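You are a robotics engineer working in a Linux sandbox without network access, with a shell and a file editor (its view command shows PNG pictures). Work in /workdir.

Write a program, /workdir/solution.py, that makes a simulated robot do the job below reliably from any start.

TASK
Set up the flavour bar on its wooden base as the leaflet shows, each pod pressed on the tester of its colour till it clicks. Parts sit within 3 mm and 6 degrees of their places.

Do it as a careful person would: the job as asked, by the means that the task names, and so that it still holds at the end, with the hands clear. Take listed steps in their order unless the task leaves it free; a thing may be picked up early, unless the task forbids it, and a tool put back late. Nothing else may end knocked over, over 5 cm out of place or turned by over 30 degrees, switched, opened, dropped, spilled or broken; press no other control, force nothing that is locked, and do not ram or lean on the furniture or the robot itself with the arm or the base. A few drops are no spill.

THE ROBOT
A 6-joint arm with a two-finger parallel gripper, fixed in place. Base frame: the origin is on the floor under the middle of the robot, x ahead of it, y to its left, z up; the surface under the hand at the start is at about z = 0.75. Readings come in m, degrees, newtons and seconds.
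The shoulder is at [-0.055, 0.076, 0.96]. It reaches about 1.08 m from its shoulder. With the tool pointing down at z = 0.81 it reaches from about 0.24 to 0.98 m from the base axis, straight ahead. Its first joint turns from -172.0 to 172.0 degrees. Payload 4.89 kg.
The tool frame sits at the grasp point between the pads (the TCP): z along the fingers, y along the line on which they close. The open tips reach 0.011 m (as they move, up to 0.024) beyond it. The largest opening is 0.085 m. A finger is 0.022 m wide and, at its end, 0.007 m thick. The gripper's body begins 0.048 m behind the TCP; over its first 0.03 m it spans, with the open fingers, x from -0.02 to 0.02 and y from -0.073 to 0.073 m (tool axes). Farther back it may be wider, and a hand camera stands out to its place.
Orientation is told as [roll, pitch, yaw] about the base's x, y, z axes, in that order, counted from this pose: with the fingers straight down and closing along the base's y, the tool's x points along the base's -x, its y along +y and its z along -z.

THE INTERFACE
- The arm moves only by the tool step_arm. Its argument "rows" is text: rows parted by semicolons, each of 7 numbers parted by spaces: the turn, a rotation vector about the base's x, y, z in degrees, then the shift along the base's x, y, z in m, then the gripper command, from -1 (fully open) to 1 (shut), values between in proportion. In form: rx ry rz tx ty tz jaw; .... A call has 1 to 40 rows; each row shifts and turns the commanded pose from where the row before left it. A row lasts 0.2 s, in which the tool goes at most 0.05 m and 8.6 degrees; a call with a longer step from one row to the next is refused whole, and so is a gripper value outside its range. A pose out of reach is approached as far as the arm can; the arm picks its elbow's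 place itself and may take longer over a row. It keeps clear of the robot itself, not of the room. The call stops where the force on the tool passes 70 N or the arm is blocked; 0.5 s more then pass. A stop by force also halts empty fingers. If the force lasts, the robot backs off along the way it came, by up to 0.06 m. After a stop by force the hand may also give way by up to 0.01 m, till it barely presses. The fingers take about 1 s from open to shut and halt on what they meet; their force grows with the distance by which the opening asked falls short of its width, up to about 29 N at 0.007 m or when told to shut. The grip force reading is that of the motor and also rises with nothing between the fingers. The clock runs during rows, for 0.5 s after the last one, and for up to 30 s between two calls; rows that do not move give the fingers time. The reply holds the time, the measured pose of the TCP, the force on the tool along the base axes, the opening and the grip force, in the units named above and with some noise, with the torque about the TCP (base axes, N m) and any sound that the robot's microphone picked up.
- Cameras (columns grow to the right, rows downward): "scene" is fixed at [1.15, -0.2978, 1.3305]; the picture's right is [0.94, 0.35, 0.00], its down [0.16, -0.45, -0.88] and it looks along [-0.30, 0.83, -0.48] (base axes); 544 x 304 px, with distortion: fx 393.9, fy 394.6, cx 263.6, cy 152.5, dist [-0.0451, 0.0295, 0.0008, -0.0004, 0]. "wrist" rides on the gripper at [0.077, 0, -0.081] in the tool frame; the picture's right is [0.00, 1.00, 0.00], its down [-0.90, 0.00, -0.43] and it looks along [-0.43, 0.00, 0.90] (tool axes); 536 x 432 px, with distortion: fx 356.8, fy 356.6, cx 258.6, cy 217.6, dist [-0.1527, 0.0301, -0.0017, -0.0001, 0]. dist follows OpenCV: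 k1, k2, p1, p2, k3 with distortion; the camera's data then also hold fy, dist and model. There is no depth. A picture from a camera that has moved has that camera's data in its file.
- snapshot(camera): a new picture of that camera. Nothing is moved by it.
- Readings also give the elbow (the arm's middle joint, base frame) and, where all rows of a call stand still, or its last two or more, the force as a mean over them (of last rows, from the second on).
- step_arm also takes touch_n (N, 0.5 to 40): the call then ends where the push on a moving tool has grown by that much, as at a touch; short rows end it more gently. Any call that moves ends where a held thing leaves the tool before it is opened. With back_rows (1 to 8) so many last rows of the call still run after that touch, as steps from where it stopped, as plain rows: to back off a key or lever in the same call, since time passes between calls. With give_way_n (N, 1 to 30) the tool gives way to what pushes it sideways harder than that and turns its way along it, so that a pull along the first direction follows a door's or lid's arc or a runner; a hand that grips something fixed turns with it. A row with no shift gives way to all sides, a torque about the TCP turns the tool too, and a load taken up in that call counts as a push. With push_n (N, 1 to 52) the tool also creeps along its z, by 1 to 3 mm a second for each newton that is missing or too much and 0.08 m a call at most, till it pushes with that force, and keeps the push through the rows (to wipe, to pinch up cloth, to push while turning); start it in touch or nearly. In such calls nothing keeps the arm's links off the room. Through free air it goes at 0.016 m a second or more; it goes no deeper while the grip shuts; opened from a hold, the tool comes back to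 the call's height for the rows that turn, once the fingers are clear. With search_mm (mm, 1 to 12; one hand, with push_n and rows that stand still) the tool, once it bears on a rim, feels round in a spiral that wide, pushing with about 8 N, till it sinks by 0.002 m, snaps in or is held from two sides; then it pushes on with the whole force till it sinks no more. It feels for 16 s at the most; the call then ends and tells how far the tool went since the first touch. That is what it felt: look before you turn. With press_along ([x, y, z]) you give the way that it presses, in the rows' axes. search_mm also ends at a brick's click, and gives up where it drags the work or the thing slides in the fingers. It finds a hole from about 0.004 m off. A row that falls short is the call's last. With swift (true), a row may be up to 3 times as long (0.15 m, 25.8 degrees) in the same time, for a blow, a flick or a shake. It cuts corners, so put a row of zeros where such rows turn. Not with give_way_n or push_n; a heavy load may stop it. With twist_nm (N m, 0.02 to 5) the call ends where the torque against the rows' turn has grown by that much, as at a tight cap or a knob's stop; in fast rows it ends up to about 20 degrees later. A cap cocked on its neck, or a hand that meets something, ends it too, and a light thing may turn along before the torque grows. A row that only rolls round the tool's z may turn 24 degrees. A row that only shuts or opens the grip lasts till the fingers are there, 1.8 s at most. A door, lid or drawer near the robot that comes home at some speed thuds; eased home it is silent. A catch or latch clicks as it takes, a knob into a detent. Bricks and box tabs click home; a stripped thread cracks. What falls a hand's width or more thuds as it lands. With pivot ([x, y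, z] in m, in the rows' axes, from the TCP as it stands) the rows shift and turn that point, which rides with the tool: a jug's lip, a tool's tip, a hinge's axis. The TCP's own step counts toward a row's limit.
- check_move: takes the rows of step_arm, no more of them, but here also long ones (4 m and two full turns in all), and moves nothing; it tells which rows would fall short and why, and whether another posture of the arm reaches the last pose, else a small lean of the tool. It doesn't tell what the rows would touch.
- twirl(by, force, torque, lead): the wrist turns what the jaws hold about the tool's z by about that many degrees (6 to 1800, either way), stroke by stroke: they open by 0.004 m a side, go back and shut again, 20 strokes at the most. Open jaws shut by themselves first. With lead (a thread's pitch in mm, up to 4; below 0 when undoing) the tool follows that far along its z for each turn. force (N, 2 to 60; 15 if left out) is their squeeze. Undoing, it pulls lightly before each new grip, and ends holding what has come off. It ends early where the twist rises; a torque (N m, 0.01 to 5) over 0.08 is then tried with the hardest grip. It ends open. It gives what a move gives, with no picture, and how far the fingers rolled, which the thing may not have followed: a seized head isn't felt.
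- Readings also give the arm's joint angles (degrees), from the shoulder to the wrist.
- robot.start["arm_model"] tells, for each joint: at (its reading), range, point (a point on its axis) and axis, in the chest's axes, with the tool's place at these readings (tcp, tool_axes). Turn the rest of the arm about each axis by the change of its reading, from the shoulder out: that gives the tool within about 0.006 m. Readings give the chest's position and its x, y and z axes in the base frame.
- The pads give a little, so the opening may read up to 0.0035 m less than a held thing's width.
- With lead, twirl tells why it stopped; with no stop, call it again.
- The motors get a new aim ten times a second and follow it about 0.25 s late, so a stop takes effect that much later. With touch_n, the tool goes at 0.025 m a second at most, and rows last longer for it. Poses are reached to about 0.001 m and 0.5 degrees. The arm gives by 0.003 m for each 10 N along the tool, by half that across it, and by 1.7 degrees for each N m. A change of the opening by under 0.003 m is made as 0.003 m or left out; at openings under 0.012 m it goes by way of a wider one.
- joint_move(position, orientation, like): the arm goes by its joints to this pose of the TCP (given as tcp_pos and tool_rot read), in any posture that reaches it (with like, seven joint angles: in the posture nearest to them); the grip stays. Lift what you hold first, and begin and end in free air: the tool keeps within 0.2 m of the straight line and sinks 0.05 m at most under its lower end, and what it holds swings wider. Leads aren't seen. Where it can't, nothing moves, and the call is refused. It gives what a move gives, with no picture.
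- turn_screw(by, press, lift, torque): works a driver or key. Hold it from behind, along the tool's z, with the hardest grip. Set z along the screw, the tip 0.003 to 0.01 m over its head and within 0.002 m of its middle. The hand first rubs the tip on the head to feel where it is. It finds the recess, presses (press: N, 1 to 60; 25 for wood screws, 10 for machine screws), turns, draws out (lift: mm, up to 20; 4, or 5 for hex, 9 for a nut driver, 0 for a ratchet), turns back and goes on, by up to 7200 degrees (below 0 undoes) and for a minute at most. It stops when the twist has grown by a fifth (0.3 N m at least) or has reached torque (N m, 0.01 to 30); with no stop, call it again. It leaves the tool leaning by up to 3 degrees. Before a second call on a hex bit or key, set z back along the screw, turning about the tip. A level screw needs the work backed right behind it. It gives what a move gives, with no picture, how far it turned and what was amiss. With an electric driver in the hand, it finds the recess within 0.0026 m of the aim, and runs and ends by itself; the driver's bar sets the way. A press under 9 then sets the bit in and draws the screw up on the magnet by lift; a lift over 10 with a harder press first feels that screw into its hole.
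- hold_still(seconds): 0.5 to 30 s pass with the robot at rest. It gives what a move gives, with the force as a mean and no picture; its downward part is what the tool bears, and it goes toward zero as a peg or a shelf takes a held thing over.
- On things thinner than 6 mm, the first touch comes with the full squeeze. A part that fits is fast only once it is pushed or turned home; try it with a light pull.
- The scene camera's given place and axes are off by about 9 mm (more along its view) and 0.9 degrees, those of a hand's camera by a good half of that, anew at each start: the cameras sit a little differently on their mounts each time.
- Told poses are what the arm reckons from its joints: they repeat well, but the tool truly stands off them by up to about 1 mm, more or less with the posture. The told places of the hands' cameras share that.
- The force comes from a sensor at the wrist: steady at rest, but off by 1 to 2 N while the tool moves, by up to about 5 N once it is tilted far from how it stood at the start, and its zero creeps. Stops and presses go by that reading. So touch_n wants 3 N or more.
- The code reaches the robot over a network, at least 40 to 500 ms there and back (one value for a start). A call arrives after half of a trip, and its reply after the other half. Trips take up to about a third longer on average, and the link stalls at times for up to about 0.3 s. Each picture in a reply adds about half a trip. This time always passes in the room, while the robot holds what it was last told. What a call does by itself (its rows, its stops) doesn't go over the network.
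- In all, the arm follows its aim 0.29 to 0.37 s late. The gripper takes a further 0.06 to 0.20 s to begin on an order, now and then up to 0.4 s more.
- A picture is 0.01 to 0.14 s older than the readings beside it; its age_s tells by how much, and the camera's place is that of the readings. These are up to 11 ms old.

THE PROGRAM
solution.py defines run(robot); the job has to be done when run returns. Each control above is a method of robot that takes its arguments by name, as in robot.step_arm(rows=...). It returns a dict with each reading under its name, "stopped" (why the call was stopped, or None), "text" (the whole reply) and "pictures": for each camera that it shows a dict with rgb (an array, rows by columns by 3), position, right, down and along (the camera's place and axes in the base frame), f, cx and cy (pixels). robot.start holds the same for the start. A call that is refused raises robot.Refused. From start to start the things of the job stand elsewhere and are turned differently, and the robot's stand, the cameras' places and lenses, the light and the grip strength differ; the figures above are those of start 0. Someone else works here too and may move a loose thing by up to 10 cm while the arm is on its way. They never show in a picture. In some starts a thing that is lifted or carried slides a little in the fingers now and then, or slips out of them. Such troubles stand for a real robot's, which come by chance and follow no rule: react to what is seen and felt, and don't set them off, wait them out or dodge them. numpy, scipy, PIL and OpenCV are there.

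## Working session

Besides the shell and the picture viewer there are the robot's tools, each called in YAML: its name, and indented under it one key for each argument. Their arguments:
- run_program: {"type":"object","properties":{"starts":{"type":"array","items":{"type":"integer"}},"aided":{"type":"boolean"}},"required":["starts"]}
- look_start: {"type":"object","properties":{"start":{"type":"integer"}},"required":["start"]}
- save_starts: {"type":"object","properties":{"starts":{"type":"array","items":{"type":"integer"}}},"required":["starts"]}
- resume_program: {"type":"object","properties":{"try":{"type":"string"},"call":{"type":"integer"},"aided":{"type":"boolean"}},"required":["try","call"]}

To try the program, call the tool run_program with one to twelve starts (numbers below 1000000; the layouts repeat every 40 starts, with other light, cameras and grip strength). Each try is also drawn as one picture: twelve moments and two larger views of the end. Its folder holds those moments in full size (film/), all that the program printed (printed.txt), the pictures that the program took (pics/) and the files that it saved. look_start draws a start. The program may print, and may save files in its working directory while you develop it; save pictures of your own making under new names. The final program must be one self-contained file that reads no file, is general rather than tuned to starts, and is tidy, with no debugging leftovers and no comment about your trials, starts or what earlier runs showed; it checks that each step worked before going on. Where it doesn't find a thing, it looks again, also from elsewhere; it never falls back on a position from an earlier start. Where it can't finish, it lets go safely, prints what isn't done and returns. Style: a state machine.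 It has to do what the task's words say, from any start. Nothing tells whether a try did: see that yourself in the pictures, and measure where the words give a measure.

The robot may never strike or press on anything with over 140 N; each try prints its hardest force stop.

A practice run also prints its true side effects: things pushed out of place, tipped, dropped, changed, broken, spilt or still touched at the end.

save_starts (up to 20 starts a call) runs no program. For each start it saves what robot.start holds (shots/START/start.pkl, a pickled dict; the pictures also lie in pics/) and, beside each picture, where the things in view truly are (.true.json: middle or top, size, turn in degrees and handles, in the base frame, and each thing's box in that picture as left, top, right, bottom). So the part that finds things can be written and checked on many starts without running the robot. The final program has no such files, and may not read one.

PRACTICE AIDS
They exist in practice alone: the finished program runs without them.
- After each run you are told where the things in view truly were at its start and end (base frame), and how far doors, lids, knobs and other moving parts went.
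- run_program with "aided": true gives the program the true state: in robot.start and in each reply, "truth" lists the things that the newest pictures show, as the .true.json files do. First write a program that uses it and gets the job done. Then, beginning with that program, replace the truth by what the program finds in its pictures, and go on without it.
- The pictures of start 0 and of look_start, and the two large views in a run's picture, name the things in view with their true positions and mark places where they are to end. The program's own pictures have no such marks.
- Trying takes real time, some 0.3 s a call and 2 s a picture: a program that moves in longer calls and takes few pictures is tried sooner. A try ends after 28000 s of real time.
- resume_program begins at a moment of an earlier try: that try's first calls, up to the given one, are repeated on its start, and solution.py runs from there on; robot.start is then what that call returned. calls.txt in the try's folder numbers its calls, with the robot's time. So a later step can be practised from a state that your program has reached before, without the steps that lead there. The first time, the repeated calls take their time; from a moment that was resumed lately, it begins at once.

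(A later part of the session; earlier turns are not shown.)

```bash
cd /workdir; kill 6723; cat src/p3a_vision.py
```

```text
# ------------------------------------------------------------------ vision

HUES = {"menthol": (201, 0.75), "cherry": (14, 0.8), "vanilla": (-80, 0.75),
        "tobacco": (-38, 0.33), "wood": (-54, 0.3)}  # direction and least length of the chroma
GROOVES = [(x, 0.0, 0.0775, 0.007, 0.005) for x in (-0.0055, 0.0055)]
MARKS = {"plate": (1, 0.009), "tester": (1, 0.006), "post": (0, 0.058), "header": (1, -0.0235)}  # face, height

Edges = namedtuple("Edges", "points outward along looks weights")
Fit = namedtuple("Fit", "pose score count")


def ramp(x, low, high):
    return np.clip((x - low) / (high - low), 0, 1)


def chroma(rgb):
    logs = np.log(np.maximum(rgb, 0) + 0.05)
    return logs[..., 0] - logs[..., 1], logs[..., 2] - logs[..., 1]


def likeness(rgb, look):
    """How much colours look like a material, from 0 to 1. The table top is (1, 1, 1)."""
    u, v = chroma(rgb)
    light = rgb.mean(-1)
    if look == "flavour":
        return np.max([likeness(rgb, f) for f in FLAVOURS], 0)
    if look in HUES:
        hue, length = HUES[look]
        off = abs((np.degrees(np.arctan2(v, u)) - hue + 180) % 360 - 180)
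        return ramp(np.hypot(u, v), 0.3 * length, length) * ramp(off, 38, 16)
    if look == "black":
        return ramp(rgb.max(-1), 0.55, 0.28)
    neutral = ramp(np.hypot(u, v), 0.4, 0.2)
    if look == "grey":
        return neutral * ramp(light, 0.95, 0.72) * ramp(light, 0.1, 0.22)
    return neutral * ramp(light, 0.35, 0.7)


def contrast(a, b):
    """How much two colours differ, in all and in tint alone, and how bright they are."""
    scale = np.maximum(a, b).max(-1) + 0.1
    tint = np.hypot(*np.subtract(chroma(a), chroma(b)))
    return np.hypot(np.linalg.norm(a - b, axis=-1) / scale, 0.7 * tint), tint, scale


class Lens:
    """What stays the same from picture to picture: the camera's mount and its white."""

    def __init__(self):
        self.mount = np.zeros(6)
        self.white = None


class View:
    """One picture, with its camera and the hand as it stood."""

    def __init__(self, picture, lens, tool, opening):
        self.lens, self.tool, self.opening = lens, tool, opening
        axes = np.array([picture[k] for k in ("right", "down", "along", "position")], float)
        self.told = rigid(np.vstack([axes.T, (0, 0, 0, 1)]))
        self.focal = np.array([picture["f"], picture.get("fy", picture["f"])])
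        self.centre = np.array([picture["cx"], picture["cy"]])
        self.distortion = np.array(picture.get("dist", np.zeros(5)), float)
        raw = np.asarray(picture["rgb"], np.float32)
        self.shape = np.array(raw.shape[1::-1])
        pixels = raw[::4, ::4].reshape(-1, 3) + 1
        light = pixels.mean(1)
        bright = pixels[(light >= np.median(light)) & (pixels.max(1) < 254)]
        if lens.white is None:
            lens.white = np.median(bright / bright.mean(1, keepdims=True), 0)
        neutral = np.hypot(*chroma(pixels / lens.white / 150)) < 0.25
        level = np.percentile(light[neutral] if neutral.any() else light, 75)
        self.rgb = (raw / (lens.white * level)).astype(np.float32)

    @property
    def pose(self):
        return self.told @ twist(self.lens.mount)

    def project(self, points, camera=None):
        q = apply(inv(self.pose if camera is None else camera), points)
        xy = np.clip(q[..., :2] / np.maximum(q[..., 2:], 1e-3), -1.3, 1.3)
        x, y = xy[..., 0], xy[..., 1]
        k1, k2, p1, p2, k3 = self.distortion
        r2 = x * x + y * y
        radial = 1 + r2 * (k1 + r2 * (k2 + r2 * k3))
        bent = np.stack([x * radial + 2 * p1 * x * y + p2 * (r2 + 2 * x * x),
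                         y * radial + 2 * p2 * x * y + p1 * (r2 + 2 * y * y)], -1)
        return bent * self.focal + self.centre

    def within(self, pixels, border=4):
        return ((pixels > border) & (pixels < self.shape - 1 - border)).all(-1)

    def sample(self, pixels, image=None):
        pixels = pixels.astype(np.float32)
        return cv2.remap(self.rgb if image is None else image, pixels[..., 0], pixels[..., 1],
                         cv2.INTER_CUBIC, borderMode=cv2.BORDER_REPLICATE)

    def hand(self, grown=0.0012):
        """The fingers' boxes, a little larger than they are except between the pads."""
        return [(self.tool @ shift(0, np.sign(T[1, 3]) * grown, 0) @ T, half + grown)
                for T, half in hand_solids(self.opening)[:8]]

    def hidden(self, points, solids):
        """Which of the points lie behind one of the boxes."""
        T, half = stack(solids)
        if not len(T):
            return np.zeros(len(points), bool)
        start = np.einsum("pmi,mij->pmj", points[:, None] - T[:, :3, 3], T[:, :3, :3])
        ray = np.einsum("pi,mij->pmj", self.pose[:3, 3] - points, T[:, :3, :3]) + 1e-12
        a, b = (-half - start) / ray, (half - start) / ray
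        enter, leave = np.minimum(a, b).max(-1), np.maximum(a, b).min(-1)
        return ((enter < leave) & (leave > 0) & (enter < 1)).any(1)

    def cover(self, solids):
        """The pixels that the boxes take up."""
        mask = np.zeros(self.shape[::-1], np.uint8)
        grid = np.array(list(itertools.product(np.linspace(-1, 1, 3), repeat=3)))
        for T, half in solids:
            points = apply(T, grid * half)
            if apply(inv(self.pose), points)[:, 2].min() > 0.01:
                cv2.fillConvexPoly(mask, cv2.convexHull(np.rint(self.project(points)).astype(np.int32)), 1)
        return mask

    def ground(self, xs, ys, z, blind=None):
        """The picture laid out on a level plane, and where that is truly seen."""
        gx, gy = np.meshgrid(xs, ys)
        pixels = self.project(np.stack([gx, gy, np.full_like(gx, z)], -1))
        blind = self.cover(self.hand()) if blind is None else blind
        return self.sample(pixels), self.within(pixels, 1) & (self.sample(pixels, blind) == 0)


def outline(thing, things, eye, spacing):
    """Points on the thing's outline and on the rims of its open holes, in its own frame."""
    rows = []

    def add(middle, length, out, along, look, weight):
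        n = int(np.clip(length / spacing, 1, 24))
        rows.extend((middle + ((k + 0.5) / n - 0.5) * length * along, out, along, look, weight * max(1, 4 / n))
                    for k in range(n))

    axes = np.eye(3)
    for b in thing.boxes:
        inner = b.size / 2 - b.radius
        for k, s, t in itertools.product(range(3), (-1, 1), (-1, 1)):
            i, j = (k + 1) % 3, (k + 2) % 3
            corner = b.centre + s * inner[i] * axes[i] + t * inner[j] * axes[j]
            to_eye = eye - corner
            facing = np.array([s * to_eye[i], t * to_eye[j]]) / np.linalg.norm(to_eye)
            length = max(2 * inner[k] - 0.0015, 0.001)
            out = unit(np.cross(axes[k], to_eye))
            out = out * np.sign(out @ (s * axes[i] + t * axes[j]))
            if facing.prod() < 0:
                on_table = thing.kind in HOLDERS and corner[2] < b.centre[2]
                add(corner + b.radius * out, length, out, axes[k], b.look, 0.3 if on_table else 1.0)
            elif facing.min() > 0.15 and b.size[k] < 0.005:
                add(corner, length, out, axes[k], "crease", 0.7)
    taken = [t.socket for t in things if t.holder is thing]
    holes = [(s.x, s.y, s.z) + s.mouth for s in thing.sockets
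             if s not in taken and (s.z == 0 or s.kind == "pod")]
    for x, y, z, *size in holes + (GROOVES if thing.kind == "post" else []):
        for k, s in itertools.product((0, 1), (-1, 1)):
            rim = np.array([x, y, z]) + s * size[1 - k] / 2 * axes[1 - k]
            if eye[2] - z > 0.25 * np.linalg.norm(eye - rim):
                near = (eye - rim)[1 - k] * s > 0
                weight = (1.0 if near else 0.6) * min(1.0, max(size[k] / spacing, 2) / 4)
                add(rim, size[k] - 0.002, s * axes[1 - k], axes[k], "hole", weight)
    return rows


def edges_of(view, thing, things):
    """The visible edge points of a thing and of all that rides on it, in the thing's frame."""
    eye = view.pose[:3, 3]
    present = [t for t in things if t.known]
    parts = [[] for _ in Edges._fields]
    for member in (t for t in present if t.rides_on(thing)):
        T = member.pose
        rows = outline(member, present, apply(inv(T), eye), 0.005 if member.kind in HOLDERS else 0.0025)
        if not rows:
            continue
        points, outward, along, looks, weights = (np.array(c) for c in zip(*rows))
        world = apply(T, points)
        beside = world + 0.001 * outward @ T[:3, :3].T
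        others = [(P, half - 0.0003) for t in present if t is not member for P, half in t.solids()]
        own = [(P, half - 0.6 * b.radius - 0.0003) for (P, half), b in zip(member.solids(), member.boxes)]
        seen = (view.within(view.project(world)) & ~view.hidden(world, others + own)
                & ~view.hidden(beside, view.hand() + others))
        rel = inv(thing.pose) @ T
        columns = (apply(rel, points), outward @ rel[:3, :3].T, along @ rel[:3, :3].T, looks,
                   weights * (1.0 if member is thing else 0.5))
        for part, column in zip(parts, columns):
            part.append(column[seen])
    return Edges(*(np.concatenate(p) for p in parts)) if parts[0] else None


class Profiles:
    """The picture across each predicted edge point: how edge-like it is at each offset."""

    STEP = 0.5

    def __init__(self, view, edges, T, reach):
        self.view, self.edges = view, edges
        world = apply(T, edges.points)
        self.pixels = view.project(world)
        tangent = unit(view.project(world + 1e-3 * edges.along @ T[:3, :3].T) - self.pixels)
        self.normals = np.c_[-tangent[:, 1], tangent[:, 0]]
        out = view.project(world + 1e-3 * edges.outward @ T[:3, :3].T) - self.pixels
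        self.normals *= np.where((out * self.normals).sum(1) < 0, -1, 1)[:, None]
        steps = np.arange(-np.ceil(reach) - 2.5, np.ceil(reach) + 2.6, self.STEP)
        spots = self.pixels[:, None] + self.normals[:, None] * steps[:, None]
        colours = np.maximum(sum(view.sample(spots + k * tangent[:, None]) for k in (-1, 0, 1)) / 3, 0)
        inner = (colours[:, :-10] + colours[:, 1:-9] + colours[:, 2:-8] + colours[:, 3:-7]) / 4
        outer = (colours[:, 10:] + colours[:, 9:-1] + colours[:, 8:-2] + colours[:, 7:-3]) / 4
        self.offsets = steps[5:-5]
        step, tint, scale = contrast(inner, outer)
        self.response = np.zeros_like(step)
        self.blends = np.zeros(len(step))  # how much the thing's own colour goes on beyond the edge
        for look in set(edges.looks):
            k = edges.looks == look
            strength, fitting = step[k], 1.0
            if look == "hole":
                strength = np.maximum((outer[k] - inner[k]).sum(-1), 0) / 1.7 / scale[k]
            elif look == "crease":
                fitting = ramp(tint[k], 0.8, 0.4)
            else:
                within, beyond = likeness(inner[k], look), likeness(outer[k], look)
                fitting = (0.08 + 0.92 * within) * (1 - 0.4 * beyond)
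                if look in ("grey", "white"):
                    self.blends[k] = np.minimum(within, beyond)[:, len(self.offsets) // 2]
            self.response[k] = fitting * strength ** 2 / (strength ** 2 + 0.18 ** 2) * (0.8 + 0.2 * strength)
        self.slack = np.maximum(1.0, 0.0005 * view.focal[0] / np.linalg.norm(world - view.pose[:3, 3], axis=1))
        # Lenses blur in linear light, so that is where the true edge is steepest.
        linear = colours ** 2.2
        self.slope = np.linalg.norm((linear[:, 6:-4] - linear[:, 4:-6]) / (linear.mean(1, keepdims=True) + 0.02), axis=-1)

    def misfit(self, T, spots, camera=None):
        pixels = self.view.project(apply(T, self.edges.points), camera)
        return ((pixels - spots) * self.normals).sum(1)

    def locate(self, width):
        """The best edge near each point: its pixel, and how much to trust it."""
        rows = np.arange(len(self.pixels))
        peak = (self.response * np.exp(-0.5 * (self.offsets / width) ** 2)).argmax(1)
        index = np.arange(len(self.offsets))
        near = abs(index - peak[:, None]) <= 3
        j = np.clip((self.slope * near).argmax(1), 1, len(index) - 2)
        a, b, c = (self.slope[rows, j + k] for k in (-1, 0, 1))
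        summit = (b >= a) & (b >= c)
        offset = self.offsets[j] + summit * self.STEP * (a - c) / (2 * (a - 2 * b + c) - 1e-9)
        return self.pixels + self.normals * offset[:, None], self.response[rows, peak] * summit, offset


def fit(views, thing, things, spread, frame=None):
    """Fit a thing's pose to pictures. spread is how far off it may be, along and about frame's axes."""
    start, kept = thing.pose, thing.local
    frame = start if frame is None else frame
    spread = np.array(spread, float)
    random = np.random.default_rng(0)

    def posed(x):
        return frame @ twist(x * spread) @ inv(frame) @ start

    def profiles(x, reach):
        thing.pose = T = posed(x)
        found = [(v, edges_of(v, thing, things)) for v in views]
        thing.local = kept
        found = [Profiles(v, e, T, reach) for v, e in found if e is not None and len(e.points)]
        slopes = [np.stack([p.misfit(posed(x + 0.01 * d), p.pixels) / 0.01 for d in np.eye(6)], 1)
                  for p in found]
        return found, np.concatenate(slopes + [np.zeros((0, 6))])

    x = np.zeros(6)
    found, J = profiles(x, 1)
    if len(J) < 8:
        return Fit(start, 0.0, len(J))
    scatter = np.percentile(np.linalg.norm(J, axis=1), 90)
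    for share in [s for s in (1.0, 0.35, 0.12) if s * scatter > 0.7]:
        found, J = profiles(x, min(3 * share * scatter, 45) + 2)
        if len(J) < 8:
            break
        response = np.concatenate([p.response * p.edges.weights[:, None] for p in found]).astype(np.float32)
        blur = max(1.0, 0.35 * share * scatter)
        response = cv2.dilate(response, np.ones((1, 2 * int(blur) + 1), np.uint8))
        response = cv2.GaussianBlur(response, (0, 1), blur)
        steps = np.r_[np.zeros((1, 6)), random.normal(size=(2500, 6)) * share * 1.2]
        for narrow in (0.3, 0.1, None):
            index = np.rint(steps @ J.T / Profiles.STEP).astype(int) + response.shape[1] // 2
            scores = response[np.arange(len(J)), np.clip(index, 0, response.shape[1] - 1)].mean(1)
            steps = steps[np.argsort(-scores + 0.004 * ((x + steps) ** 2).sum(1))[:10]]
            if narrow:
                steps = np.r_[steps, np.repeat(steps, 80, 0) + random.normal(size=(800, 6)) * share * narrow]
        x = x + steps[0]
    for width in (2.0, 1.3, 1.0):
        found, J = profiles(x, 2 * width + 1)
        if len(J) < 8:
            return Fit(start, 0.0, len(J))
        trust, offset = (np.concatenate(c) for c in zip(*(p.locate(width)[1:] for p in found)))
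        weights = np.concatenate([p.edges.weights for p in found])
        step = np.zeros(6)
        for _ in range(8):
            w = weights * trust / (1 + ((offset - J @ step) / (0.6 * width)) ** 2) ** 2
            information = J.T @ (J * w[:, None]) + np.eye(6)
            step = np.linalg.solve(information, J.T @ (w * offset) - x)
        x = x + step
    slack, blends = (np.concatenate(c) for c in zip(*((p.slack, p.blends) for p in found)))
    agrees = ramp(trust, 0.07, 0.27) * ramp(abs(offset - J @ step) / slack, 1.6, 0.8)
    return Fit(posed(x), float(agrees @ weights / ((1 - 0.5 * blends * (1 - agrees)) @ weights)), len(J))


def colour_match(view, thing, things):
    """How well the thing's visible faces show their colours, from 0 to 1."""
    solids = [(P, half - 0.0003) for t in things if t.known for P, half in t.solids()] + view.hand()
    shown, seen = Counter(), Counter()
    for b in thing.boxes:
        eye = apply(inv(thing.pose), view.pose[:3, 3]) - b.centre
        points, weights = [], []
        for k, u, v in itertools.product(range(3), np.linspace(-0.85, 0.85, 7), np.linspace(-0.7, 0.7, 5)):
            points.append(b.centre + np.roll([np.sign(eye[k]), u, v], k) * b.size / 2)
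            weights.append(b.size.prod() * max(0.0, abs(eye[k]) / b.size[k] - 0.5))
        world = apply(thing.pose, points)
        pixels = view.project(world)
        visible = np.array(weights) * (view.within(pixels) & ~view.hidden(world, solids))
        shown[b.look] += likeness(view.sample(pixels[None])[0], b.look) @ visible
        seen[b.look] += visible.sum() + 0.1 * sum(weights)
    own, *others = (float(shown[look] / seen[look]) for look in seen)
    return own * min([1.0] + [0.4 + match for match in others])


def calibrate(views, poses, base, things):
    """Find the camera's mount and the base's pose from views in which the base was fitted."""
    lens = views[0].lens
    cameras = [v.pose for v in views]
    for width in (1.5, 1.0):
        sightings = []
        for view, T in zip(views, poses):
            base.pose = T
            p = Profiles(view, edges_of(view, base, things), T, 4)
            spots, trust, _ = p.locate(width)
            sightings.append((p, spots, np.sqrt(trust * p.edges.weights)))
        start = base.pose
        scale = np.array([0.004] * 3 + [0.6] * 3 + [0.02] * 3 + [3.0] * 3)

        def residuals(x):
            T = start @ twist(x[6:] * scale[6:])
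            mount = twist(x[:6] * scale[:6])
            rows = [p.misfit(T, spots, p.view.told @ mount) * w for p, spots, w in sightings]
            return np.concatenate(rows + [x, [(T[2, 3] - TABLE_Z - 0.0255) / 0.002]])

        x = least_squares(residuals, np.r_[lens.mount / scale[:6], np.zeros(6)]).x
        x = least_squares(residuals, x, loss="soft_l1", f_scale=0.4).x
        lens.mount, base.pose = x[:6] * scale[:6], start @ twist(x[6:] * scale[6:])
        poses = [v.pose @ inv(camera) @ T for v, camera, T in zip(views, cameras, poses)]
        cameras = [v.pose for v in views]
    return poses


def template(holder, things, rest):
    """Where, seen from above, which material should and should not be: rows of (points, look, weight)."""
    top = holder.boxes[0]
    grid = np.array(list(itertools.product(np.linspace(-1, 1, 10), np.linspace(-1, 1, 10), [0])))
    border = grid[abs(grid).max(1) == 1]
    rows = [(grid * 0.4 * top.size + top.centre * (1, 1, 0), top.look, 1.0),
            (border * (top.size / 2 + 0.012) + top.centre * (1, 1, 0), top.look, -0.7)]
    riders = [t for t in things if t is not holder and t.known and t.rides_on(holder)]
    coloured = [t for t in riders if t.boxes[0].look in FLAVOURS + ("flavour",)]
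    for t in coloured:
        points = [(x * t.size[0], 0, z * t.size[2]) for x in (-0.3, 0, 0.3) for z in (0, 0.2, 0.4)]
        rows.append((apply(inv(holder.pose) @ t.pose, points), t.boxes[0].look, 1.5 / max(len(coloured), 3)))
    empty = [s for s in holder.sockets if s.z == 0 and s not in [t.socket for t in riders]]
    for s in empty:
        rows.append(([(s.x + x * s.mouth[0], s.y, 0) for x in (-0.3, 0, 0.3)], "hole", 1.2 / max(len(empty), 6)))
    return [(apply(rest, points), look, weight) for points, look, weight in rows]


def candidates(view, holder, things, rest, centre, radius, count=3):
    """The likeliest poses of the base or a rack near a point; rest is its pose at the origin, unturned."""
    cell = 0.003
    rows = template(holder, things, rest)
    pad = int(max(np.linalg.norm(p[:, :2], axis=1).max() for p, _, _ in rows) / cell) + 2
    n = 2 * int(radius / cell) + 1
    ticks = (np.arange(n + 2 * pad) - pad - n // 2) * cell
    blind = view.cover(view.hand() + [s for t in things if t.known and not t.rides_on(holder) for s in t.solids()])
    planes, maps = {}, {}

    def layer(look, level):
        if level not in planes:
            planes[level] = view.ground(centre[0] + ticks, centre[1] + ticks, level * 0.004, blind)
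        if (look, level) not in maps:
            rgb, seen = planes[level]
            if look == "hole":
                light = rgb.mean(-1)
                value = ramp(light / (cv2.morphologyEx(light, cv2.MORPH_CLOSE, np.ones((9, 9))) + 0.02), 0.85, 0.5)
            else:
                value = likeness(rgb, look)
            maps[look, level] = cv2.GaussianBlur(np.where(seen, value, 0.25).astype(np.float32), (0, 0), 0.8)
        return maps[look, level]

    best, best_yaw = np.full((n, n), -9.0, np.float32), np.zeros((n, n))
    for yaw in range(0, 360, 4):
        total = np.zeros((n, n), np.float32)
        for points, look, weight in rows:
            for x, y, z in apply(turn("z", yaw), points):
                i, j = pad + int(round(y / cell)), pad + int(round(x / cell))
                total += np.float32(weight / len(points)) * layer(look, int(round(z / 0.004)))[i:i + n, j:j + n]
        best_yaw[total > best] = yaw
        best = np.maximum(best, total)
    found = []
    for _ in range(count):
        i, j = np.unravel_index(best.argmax(), best.shape)
        T = shift(centre[0] + ticks[pad + j], centre[1] + ticks[pad + i], 0) @ turn("z", best_yaw[i, j]) @ rest
        found.append((float(best[i, j]), T))
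        cv2.circle(best, (int(j), int(i)), int(0.02 / cell), -9.0, -1)
    return found


def bare_spot(view, things, centre):
    """The point of plain table top near a point that has most room round it, and that room."""
    cell = 0.002
    ticks = np.arange(-100, 101) * cell
    blind = view.cover(view.hand(0.004) + [s for t in things if t.known for s in t.solids()])
    rgb, seen = view.ground(centre[0] + ticks, centre[1] + ticks, TABLE_Z, blind)
    rgb = cv2.GaussianBlur(np.maximum(rgb, 0), (0, 0), 0.8)
    relief = cv2.morphologyEx(np.log(rgb.mean(-1) + 0.05), cv2.MORPH_GRADIENT, np.ones((3, 3)))
    plain = np.pad(seen & (likeness(rgb, "white") > 0.2) & (relief < 0.09), 1)
    room = cv2.distanceTransform(plain.astype(np.uint8), cv2.DIST_L2, 5)[1:-1, 1:-1] * cell
    i, j = np.unravel_index((np.minimum(room, 0.1) - 0.1 * np.hypot(ticks, ticks[:, None])).argmax(), room.shape)
    return np.array([centre[0] + ticks[j], centre[1] + ticks[i], TABLE_Z]), float(room[i, j])
```

```bash
cd /workdir; cat src/p3x_finder.py src/p4_scene.py src/p5_arm.py
```

```text
# ------------------------------------------------------------------ finding a loose part

CORNERS = np.array(list(itertools.product((-1, 1), repeat=3)))
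BOX_EDGES = np.array([(i, j) for i, j in itertools.combinations(range(8), 2) if (CORNERS[i] != CORNERS[j]).sum() == 1])
NEUTRAL = 0.3  # the worth of a spot that is hidden, or that shows a known thing


class Clues:
    """A picture without its distortion, as maps of what speaks for a missing part."""

    TURNS = 16

    def __init__(self, view, part, things):
        self.view, self.eye, self.look = view, view.pose[:3, 3], part.boxes[0].look
        self.centres = np.array([b.centre - part.boxes[0].centre for b in part.boxes])
        self.halves = np.array([b.size / 2 - 0.2 * b.radius for b in part.boxes])
        K = np.eye(3)
        K[[0, 1], [0, 1]], K[:2, 2] = view.focal, view.centre
        self.matrix = K @ view.pose[:3, :3].T
        self.rgb = np.maximum(cv2.undistort(view.rgb, K, view.distortion), 0)
        self.depth, alike, explained = self.render(things)
        self.colour = likeness(self.rgb, self.look).astype(np.float32)
        self.fillings = np.array([likeness(self.rgb, b.look) for b in part.boxes])
        if self.look == "grey":
            busy = np.sqrt(abs(cv2.cornerMinEigenVal(np.log(self.rgb.mean(-1) + 0.05), 7)))
            self.fillings *= ramp(busy, 0.06, 0.02)
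        else:
            self.fillings[0][alike] *= NEUTRAL
        ys, xs = np.mgrid[-6:7, -6:7]
        sides = []
        for angle in np.arange(self.TURNS) * 2 * np.pi / self.TURNS:
            c, s = np.cos(angle), np.sin(angle)
            kernel = np.exp(-0.5 * ((xs * c + ys * s - 1.8) / 0.6) ** 2 - 0.5 * ((ys * c - xs * s) / 2.5) ** 2)
            side = cv2.filter2D(self.rgb, -1, (kernel / kernel.sum()).astype(np.float32))
            sides.append((side, likeness(side, self.look)))
        edges, faint = [], 0.1 if self.look == "grey" else 0.18
        for (outer, beyond), (inner, within) in zip(sides, sides[self.TURNS // 2:] + sides):
            strength = contrast(inner, outer)[0]
            strength = np.maximum(1.3 * strength - cv2.GaussianBlur(strength, (0, 0), 4), 0)  # not shade or weave
            worth = (0.08 + 0.92 * within) * (1 - faint * beyond) * strength ** 2 / (strength ** 2 + faint ** 2)
            worth = np.where(explained, np.minimum(worth, NEUTRAL), worth).astype(np.float32)
            edges.append(cv2.GaussianBlur(cv2.dilate(worth, np.ones((2, 2))) / 2 + worth / 2, (0, 0), 0.8))
        self.edges = np.array(edges)

    def project(self, points):
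        """Pixels and depths."""
        q = (points - self.eye) @ self.matrix.T
        return q[..., :2] / np.maximum(q[..., 2:], 1e-3), q[..., 2]

    def rays(self, pixels):
        return np.concatenate([pixels, np.ones_like(pixels[..., :1])], -1) @ np.linalg.inv(self.matrix).T

    def render(self, things):
        """For each pixel: the depth of the known thing there, if it looks like the part, if it has an edge."""
        known = [t for t in things if t.known]
        solids = [(T, half, b.look) for t in known for (T, half), b in zip(t.solids(), t.boxes)]
        solids += [(t.pose @ shift(s.x, s.y, s.z), np.r_[s.mouth, 0.001] / 2, "hole")
                   for t in known for s in t.sockets if s.z < 0.1]
        solids += [(T, half, "hole") for T, half in self.view.hand(0.002)]
        depth, faces = np.full(self.rgb.shape[:2], 9.0), np.zeros(self.rgb.shape[:2], np.uint16)
        for n, (T, half, _) in enumerate(solids):
            corners, distances = self.project(apply(T, CORNERS * half))
            if distances.min() < 0.01:
                continue
            hull = cv2.convexHull(np.rint(corners).astype(np.int32))
            ys, xs = np.nonzero(cv2.fillConvexPoly(np.zeros(faces.shape, np.uint8), hull, 1))
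            start, ray = apply(inv(T), self.eye), self.rays(np.c_[xs, ys]) @ T[:3, :3] + 1e-12
            enter = np.minimum((-half - start) / ray, (half - start) / ray)
            front = enter.max(1) < depth[ys, xs]
            depth[ys[front], xs[front]] = enter.max(1)[front]
            faces[ys[front], xs[front]] = 3 * (n + 1) + enter.argmax(1)[front]
        looks = np.array([""] + [look.replace("wood", "tobacco") for _, _, look in solids])
        alike, holes = ((looks == look).astype(np.uint8)[faces // 3] for look in (self.look, "hole"))
        near = np.ones((3, 3))
        edges = holes + (cv2.morphologyEx(faces, cv2.MORPH_GRADIENT, near) > 0)
        return depth, cv2.dilate(alike, near) > 0, cv2.dilate(edges, near) > 0

    def read(self, maps, layers, pixels, depths):
        x, y = (np.clip(np.rint(pixels[..., k]), 0, self.view.shape[k] - 1).astype(int) for k in (0, 1))
        return np.where(self.view.within(pixels) & (depths < self.depth[y, x] + 0.006), maps[layers, y, x], NEUTRAL)

    def along(self, ends, depths, inside):
        """The mean worth of stretches of outline, given a pixel on the inner side of each."""
        way = ends[..., 1, :] - ends[..., 0, :]
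        normals = way[..., ::-1] * (1, -1)
        normals *= np.sign(((ends[..., 0, :] - inside) * normals).sum(-1, keepdims=True))
        turns = np.rint(np.arctan2(normals[..., 1:], normals[..., :1]) * self.TURNS / (2 * np.pi)).astype(int)
        t = np.linspace(0.1, 0.9, 6)
        return self.read(self.edges, turns % self.TURNS, ends[..., :1, :] + t[:, None] * way[..., None, :],
                         depths[..., :1] + t * np.diff(depths)).mean(-1)

    def either_side(self, ends, depths):
        across = (ends[..., 1, :] - ends[..., 0, :])[..., ::-1] * (1, -1)
        return np.maximum(*(self.along(ends, depths, ends[..., 0, :] + k * across) for k in (1, -1)))

    def lines(self):
        """The straight edges that may belong to the part, by their two ends."""
        detector = cv2.createLineSegmentDetector(cv2.LSD_REFINE_STD)
        found = [detector.detect(np.clip(image, 0, 255).astype(np.uint8))[0]
                 for image in (230 + 110 * np.log(self.rgb.mean(-1) + 0.08), 100 * self.colour)]
        ends = np.concatenate([f.reshape(-1, 2, 2) for f in found if f is not None] + [np.zeros((0, 2, 2))])
        length = np.linalg.norm(ends[:, 1] - ends[:, 0], axis=1)
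        merit = (self.either_side(ends, np.zeros((len(ends), 2))) - NEUTRAL) * np.sqrt(length) * (length > 7)
        return ends[np.argsort(-merit)[:min(150, (merit > 0).sum())]]

    def merit(self, poses):
        """How well the part would suit the picture with its main box at each of the poses."""
        R, middle, half = poses[:, :3, :3], poses[:, :3, 3], self.halves[0]
        corners, depths = self.project(middle[:, None] + (CORNERS * half) @ R.transpose(0, 2, 1))
        eye = np.einsum("ni,nij->nj", self.eye - middle, R)
        borders = (CORNERS[BOX_EDGES].sum(1) / 2 * eye[:, None] > half).sum(-1) == 1
        chosen = np.argsort(~borders, axis=1)[:, :6]
        rows = np.arange(len(poses))[:, None]
        ends, end_depths = (a[rows[..., None], BOX_EDGES[chosen]] for a in (corners, depths))
        weights = borders[rows, chosen] * np.sqrt(np.linalg.norm(ends[:, :, 1] - ends[:, :, 0], axis=-1)) + 1e-6
        rim = (self.along(ends, end_depths, corners.mean(1, keepdims=True)) * weights).sum(1) / weights.sum(1)
        spots = np.concatenate([CORNERS * half * 0.3] + [c + CORNERS * h * 0.7 for c, h in zip(self.centres, self.halves)])
        pixels, depths = self.project(middle[:, None] + spots @ R.transpose(0, 2, 1))
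        rays, fronts = (spots - eye[:, None]).transpose(2, 0, 1) + 1e-12, []
        for centre, size in zip(self.centres, self.halves):
            a, b = ((centre + k * size - eye).T[..., None] / rays for k in (-1, 1))
            enter = np.minimum(a, b).max(0)
            fronts.append(np.where(enter < np.maximum(a, b).min(0), enter, 9.0))
        filled = self.read(self.fillings, np.argmin(fronts, 0), pixels, depths * np.min(fronts, 0)).mean(1)
        share = 0.3 if len(fronts) == 1 else 0.55
        return (1 - share) * rim + share * filled


def space_lines(clues, longest):
    """Edges that the pictures agree on, by their two ends in space."""
    lines = [c.lines() for c in clues]
    found = []
    for (a, seen_a), (b, seen_b) in itertools.permutations(zip(clues, lines), 2):
        rays, sight = a.rays(seen_a), b.rays(seen_b)
        planes = np.cross(sight[:, 0], sight[:, 1])
        reach = (planes @ (b.eye - a.eye))[None, :, None] / (np.einsum("aek,bk->abe", rays, planes) + 1e-12)
        ends = a.eye + reach[..., None] * rays[:, None]
        way = seen_b[:, 1] - seen_b[:, 0]
        share = ((b.project(ends)[0] - seen_b[:, :1]) * way[:, None]).sum(-1) / (way ** 2).sum(-1)[:, None]
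        overlap = np.minimum(share.max(-1), 1) - np.maximum(share.min(-1), 0)
        length = np.linalg.norm(ends[:, :, 1] - ends[:, :, 0], axis=-1)
        found.append(ends[(overlap > 0.5 * np.maximum(np.ptp(share, axis=-1), 0.6)) & (length < 1.1 * longest)
                          & (abs(ends[..., 2] - TABLE_Z - 0.1) < 0.106).all(-1)])
    ends = np.concatenate(found)
    length = np.linalg.norm(ends[:, 1] - ends[:, 0], axis=1)
    merit = (np.mean([c.either_side(*c.project(ends)) for c in clues], 0) - NEUTRAL) * np.sqrt(length)
    return ends[np.argsort(-merit)[:120]]


def boxes_along(ends, half):
    """The poses in which a box has one of its edges on a line."""
    poses = []
    length, middle = np.linalg.norm(ends[1] - ends[0]), ends.mean(0)
    rolls = np.radians(np.arange(0, 360, 10))[:, None]
    for k, sign in itertools.product(np.nonzero(2 * half > max(0.85 * length, 0.008))[0], (1, -1)):
        way = sign * unit(ends[1] - ends[0])
        level = unit(np.cross(way, UP + 1e-6))
        first = level * np.cos(rolls) + np.cross(way, level) * np.sin(rolls)
        R = np.roll(np.stack([way + 0 * first, first, np.cross(way, first)], -1), k, -1)
        spare = half[k] - length / 2
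        for slide in (0, spare, -spare) if spare > 0.002 else (0,):
            T = np.tile(np.eye(4), (len(R), 1, 1))
            T[:, :3, :3], T[:, :3, 3] = R, middle + slide * way - R @ (half * (np.arange(3) != k))
            poses.append(T)
    return poses


def sightings(views, part, things, count=8):
    """The likeliest poses of a loose part, however it stands, lies or leans."""
    clues = [Clues(view, part, things) for view in views]
    half = clues[0].halves[0]
    holders = [t.solids()[0] for t in things if t.kind in HOLDERS and t.known]
    random = np.random.default_rng(0)

    def merit(poses):
        corners = poses[:, None, :3, 3] + np.r_[CORNERS * half, [(0, 0, 0)]] @ poses[:, :3, :3].transpose(0, 2, 1)
        gap = corners[..., 2].min(1) - TABLE_Z - MAT / 2
        for T, size in holders:
            local = apply(inv(T), corners)
            local[..., :2] = abs(local[..., :2])
            gap = np.minimum(gap, (local - size).max(-1).min(-1))
        return np.mean([c.merit(poses) for c in clues], 0) - 0.15 * ramp(abs(gap), 0.003, 0.014)

    def distinct(poses, merits, most):
        kept, outlines = [], []
        for k in np.argsort(-merits)[:3000]:
            corners = apply(poses[k], CORNERS * half)
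            if not kept or np.linalg.norm(np.array(outlines)[:, :, None] - corners, axis=-1).min(1).max(1).min() > 0.005:
                kept.append(k)
                outlines.append(corners)
            if len(kept) == most:
                break
        return poses[kept], merits[kept]

    seeds = [T for ends in space_lines(clues, 2 * half.max()) for T in boxes_along(ends, half)]
    if not seeds:
        return []
    poses = np.concatenate(seeds)
    poses = poses[poses[:, 2, 3] - abs(poses[:, 2, :3]) @ half > TABLE_Z - 0.008]
    poses, _ = distinct(poses, merit(poses), 60)
    arms = np.hypot(np.roll(half, 1), np.roll(half, 2))
    for size in (0.003, 0.002, 0.0015, 0.001, 0.001, 0.0007, 0.0005):
        steps = random.normal(size=(60, 6)) * size * (random.random((60, 6)) < 0.5) * np.r_[1, 1, 1, np.degrees(1 / arms)]
        trials = poses[:, None] @ np.array([np.eye(4)] + [twist(s) for s in steps])
        merits = merit(trials.reshape(-1, 4, 4)).reshape(len(poses), -1)
        poses, merits = trials[np.arange(len(poses)), merits.argmax(1)], merits.max(1)
    return [(m, T @ shift(-part.boxes[0].centre)) for T, m in zip(*distinct(poses, merits, count))]


def right_way_up(view, part, things):
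    """Above zero if the part's print or groove shows where it should, below if at the other end."""
    if part.kind not in MARKS:
        return 0.0
    face, height = MARKS[part.kind]
    eye = apply(inv(part.pose), view.pose[:3, 3])
    points = np.zeros((2, 31, 3))
    points[..., face] = np.sign(eye[face]) * part.size[face] / 2
    points[..., 1 - face] = np.linspace(-0.33, 0.33, 31) * part.size[1 - face]
    points[..., 2] = [[height], [-height]]
    world = apply(part.pose, points)
    pixels = view.project(world)
    others = [s for t in things if t.known and t is not part for s in t.solids()]
    seen = view.within(pixels).all(0) & ~view.hidden(world.reshape(-1, 3), others + view.hand()).reshape(2, -1).any(0)
    if seen.mean() < 0.6:
        return 0.0
    marked, plain = np.log(np.maximum(view.sample(pixels)[:, seen], 0) + 0.1).std(1).mean(-1)
    return float((marked - plain) * ramp(abs(unit(eye)[face]), 0.2, 0.5))


# ------------------------------------------------------------------ knowing where things are

SEEN = 0.45  # the share of a thing's edges that has to agree with the picture
SURE = 0.6  # the same, for a part to count as set
REACH = 1.06

# How far a pose may be off, along and about its three axes.
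GUESSED = (0.007, 0.007, 0.004, 1.0, 1.0, 2.5)
TRACKED = (0.002, 0.002, 0.001, 0.2, 0.2, 1.0)
SOCKETED = (0.0007, 0.0005, 0.0005, 1.0, 1.0, 1.0)
RELEASED = (0.001, 0.001, 0.004, 1.5, 1.5, 1.5)
LYING = (0.002, 0.002, 0.0015, 3.0, 3.0, 4.0)
STILL = (0.001, 0.001, 0.0007, 1.0, 1.0, 2.0)
GRIPPED = (0.0005, 0.0006, 0.0004, 0.3, 0.5, 0.3)
SLID = (0.004, 0.0006, 0.004, 0.3, 6.0, 0.3)
SLIPPING = (0.008, 0.0006, 0.008, 0.3, 14.0, 0.3)


class Scene:
    """The things of the job, and what the pictures tell about their poses."""

    def __init__(self):
        self.lens = Lens()
        self.hand, self.base = Thing("hand"), Thing("base")
        self.racks = [Thing("tester rack"), Thing("plate rack")]
        self.parts = [Thing(kind, flavour) for kind in ("plate", "tester", "pod") for flavour in FLAVOURS]
        self.parts += [Thing("post"), Thing("post"), Thing("header")]
        self.things = [self.hand, self.base] + self.racks + self.parts
        for rack in self.racks:
            for socket in rack.sockets:
                if socket.kind != "pod":
                    stand_in = Thing(socket.kind)
                    stand_in.put(stand_in.seat(socket), rack, socket)
                    self.things.append(stand_in)

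    def riders(self, holder):
        return [t for t in self.things if t.holder is holder]

    def refine(self, views, thing, spread, frame=None, least=SEEN):
        """Fit a thing's pose anew. False, with nothing changed, if the pictures don't show it there."""
        result = fit(views, thing, self.things, spread, frame)
        if result.score >= least:
            thing.pose = result.pose
        return result.score >= least

    def discover(self, view, holder, centre, radius):
        """Look for the base or a rack, in any place and turn, round a point."""
        best, best_merit = holder.local, 0.0
        holder.put(self.rest(holder))
        for likeliness, T in candidates(view, holder, self.things, holder.pose, centre, radius):
            holder.put(T)
            result = fit([view], holder, self.things, GUESSED)
            holder.put(result.pose)
            shown = colour_match(view, holder, self.things)
            merit = result.score + shown + 0.5 * likeliness
            if result.score >= SEEN and result.count >= 25 and shown > 0.35 and merit > best_merit:
                best, best_merit = result.pose, merit
        holder.put(best)
        return best_merit > 0

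    def free_sockets(self, kind, holders):
        return [(holder, socket) for holder in holders if holder.known for socket in holder.sockets
                if socket.kind == kind and socket not in [t.socket for t in self.riders(holder)]]

    def seek(self, views, part, shunned=()):
        """Look for a part in the free sockets of its kind and anywhere else, but not at the shunned poses."""
        options = []
        holders = [t for t in self.things if t.known and t.root is not self.hand]
        for holder, socket in self.free_sockets(part.kind, holders):
            part.put(part.seat(socket), holder, socket)
            if max(colour_match(view, part, self.things) for view in views) > 0.35:
                result = fit(views, part, self.things, RELEASED, self.foot(part))
                part.pose = result.pose
                if result.score >= SEEN:
                    options.append((self.evidence(views, part, result) + 0.8 * result.score, part.local, holder, socket))
        part.put(None)
        for merit, T in sightings(views, part, self.things):
            if merit > 0.45 and np.hypot(*T[:2, 3]) < REACH and not any(apart(T, S)[0] < 0.006 for S in shunned):
                part.put(T)
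                result = self.turn_right(views, part)
                if result.score >= SEEN:
                    options.append((self.evidence(views, part, result) + merit, part.pose, None, None))
        part.put(*max(options, key=lambda option: option[0], default=(0.0, None))[1:])
        return part.known

    def evidence(self, views, part, result):
        """How much speaks for a fitted part: its edges, its colours and its marks."""
        marks = sum(right_way_up(view, part, self.things) for view in views)
        colours = np.mean([colour_match(view, part, self.things) for view in views])
        return result.score + 0.5 * colours + np.clip(marks, -0.2, 0.2)

    def rest(self, holder):
        """The pose of the base or a rack on the mat, unturned at the origin."""
        return shift(0, 0, TABLE_Z + MAT + holder.boxes[0].size[2])

    def confirm(self, view, holder):
        """Fit the base or a rack anew where it was. The racks stand level on the mat."""
        if holder in self.racks:
            T = holder.pose
            holder.pose = shift(*T[:2, 3], 0) @ turn("z", heading(T[:, 0])) @ self.rest(holder)
        return self.refine([view], holder, TRACKED)

    def track(self, view, holder):
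        """Find the base or a rack again, where it was or near there."""
        return self.confirm(view, holder) or (
            self.discover(view, holder, holder.pose[:2, 3], 0.13) and self.confirm(view, holder))

    def take_stock(self, view, rack):
        """Tell by colour which part stands in which of the rack's sockets."""
        stand_ins = [t for t in self.riders(rack) if t not in self.parts]
        matches = []
        for socket in rack.sockets:
            others = [t for t in self.things if t.socket is not socket]
            for k, part in enumerate(self.parts):
                if part.kind == socket.kind and not part.known:
                    probe = Thing(part.kind, part.flavour)
                    probe.put(probe.seat(socket), rack, socket)
                    matches.append((colour_match(view, probe, others + [probe]), k, socket))
        for stand_in in stand_ins:
            self.things.remove(stand_in)
        for match, k, socket in sorted(matches, reverse=True):
            part = self.parts[k]
            if match > 0.25 and not part.known and socket not in [t.socket for t in self.riders(rack)]:
                part.put(part.seat(socket), rack, socket)

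    def foot(self, part):
        return part.pose @ shift(0, 0, 0.006 - part.size[2] / 2)

    def refine_socketed(self, views, part, released=False):
        """Fit a part that stands in a socket, where it has a little play, or may stand proud if just released."""
        part.local = part.seat(part.socket) @ turn("z", 180 * (part.local[0, 0] < 0))
        spread, least = (RELEASED, SURE) if released else (SOCKETED, SEEN)
        return self.refine(views, part, spread, self.foot(part), least)

    def turn_right(self, views, part):
        """Fit a loose part, and tell apart its like sides and its two ends."""
        start, middle = part.pose, shift(part.boxes[0].centre)
        quarter = {"plate": "y", "pod": "x", "post": "z"}.get(part.kind)
        results = []
        for side, end in itertools.product((0, 90) if quarter else (0,), (0, 180)):
            part.pose = start @ middle @ turn(quarter or "z", side) @ turn("y", end) @ inv(middle)
            result = fit(views, part, self.things, LYING, shift(start[:3, 3]))
            part.pose = result.pose
            upright = 0.0 if part.kind == "pod" else 0.05 * result.pose[2, 2]
            results.append((self.evidence(views, part, result) + upright, result))
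        best = max(results, key=lambda r: r[0])[1]
        part.pose = best.pose
        return best

    def refine_held(self, view, part, suspect=False):
        """Fit the part in the fingers, in case it has slid. False if there is no telling how it is held."""
        def doubted(spread, doubt):
            result = fit([view], part, self.things, spread, view.tool)
            return result._replace(score=result.score - max(doubt, 0.25 * (apart(part.pose, result.pose)[1] > 10)))

        firm, slid = doubted(GRIPPED, 0.0), doubted(SLID, 0.0)
        best = slid if slid.score > firm.score + (0.04 if suspect else 0.1) else firm
        if best.score < SEEN:
            best = max(best, doubted(SLIPPING, 0.2), key=lambda result: result.score)
        if best.score >= SEEN:
            part.pose = best.pose
        return best.score >= 0.27 or firm.count < 12


# ------------------------------------------------------------------ moving


class Trouble(Exception):
    """A step did not go as planned."""


class Arm:
    """Sends rows to the robot and keeps count of the pose that it has been told."""

    def __init__(self, robot):
        self.robot, self.reply = robot, robot.start
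        self.aim, self.jaw = self.pose, 1 - 2 * self.opening / MAX_OPENING
        self.heard = ""

    @property
    def pose(self):
        T = shift(np.array(self.reply["tcp_pos"], float))
        T[:3, :3] = Rotation.from_euler("xyz", self.reply["tool_rot"], degrees=True).as_matrix()
        return T @ DOWN_TOOL

    @property
    def opening(self):
        return max(0.0, self.reply["gripper_width"])

    def follow(self, poses, **options):
        """Go through the poses, one a row. True if the call ran to its end."""
        for first in range(0, len(poses), 40):
            rows = []
            for T in poses[first:first + 40]:
                rows.append(np.r_[untwist(T @ inv(self.aim))[3:], T[:3, 3] - self.aim[:3, 3], np.clip(self.jaw, -1, 1)])
                self.aim = rigid(T)
            text = ";".join(" ".join(f"{v:.6f}" for v in row) for row in rows)
            self.reply = self.robot.step_arm(rows=text, **options)
            self.heard += " " + str(self.reply.get("heard", ""))
            if self.reply["stopped"] or any(key.startswith("out of reach") for key in self.reply):
                self.aim = self.pose
                return False
        return True

    def settle(self):
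        """In free air the arm stands where it was told: correct the count by the reading."""
        error = untwist(inv(self.aim) @ self.pose)
        lost = np.linalg.norm(error[:3]) > 0.002 or np.linalg.norm(error[3:]) > 1
        self.aim = self.aim @ twist(error * (1.0 if lost else 0.3))

    def travel(self, legs):
        poses = [T for leg in legs for T in leg[1:] + leg[-1:]]
        if not self.follow(poses):
            raise Trouble(self.reply["stopped"] or "a pose was out of reach")
        if np.linalg.norm(self.reply["contact_force"]) > 10:
            raise Trouble("the hand has met something on its way")
        self.settle()

    def glide(self, goal, step=0.012):
        self.travel([line(self.aim, goal, step)])

    def feel(self, goal, force, step=0.003):
        """Go straight on until the goal or a touch. True at a touch."""
        start = self.aim
        if self.follow(line(start, goal, step)[1:], touch_n=force):
            return False
        way = unit(goal[:3, 3] - start[:3, 3])
        if self.reply["stopped"] and "as much as was asked" in self.reply["stopped"]:
            self.aim = shift(way * (way @ (self.pose[:3, 3] - start[:3, 3]))) @ start
        return True

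    def push(self, poses, force, direction):
        """Go through the poses while pressing along a direction."""
        self.follow(poses, push_n=force, press_along=[float(v) for v in direction])
        self.aim = self.pose

    def set_opening(self, opening):
        self.jaw = 1 - 2 * opening / MAX_OPENING
        self.follow([self.aim])

    def snapshot(self, lens):
        picture = self.robot.snapshot(camera="wrist")["pictures"]["wrist"]
        return View(picture, lens, self.pose, self.opening)
```

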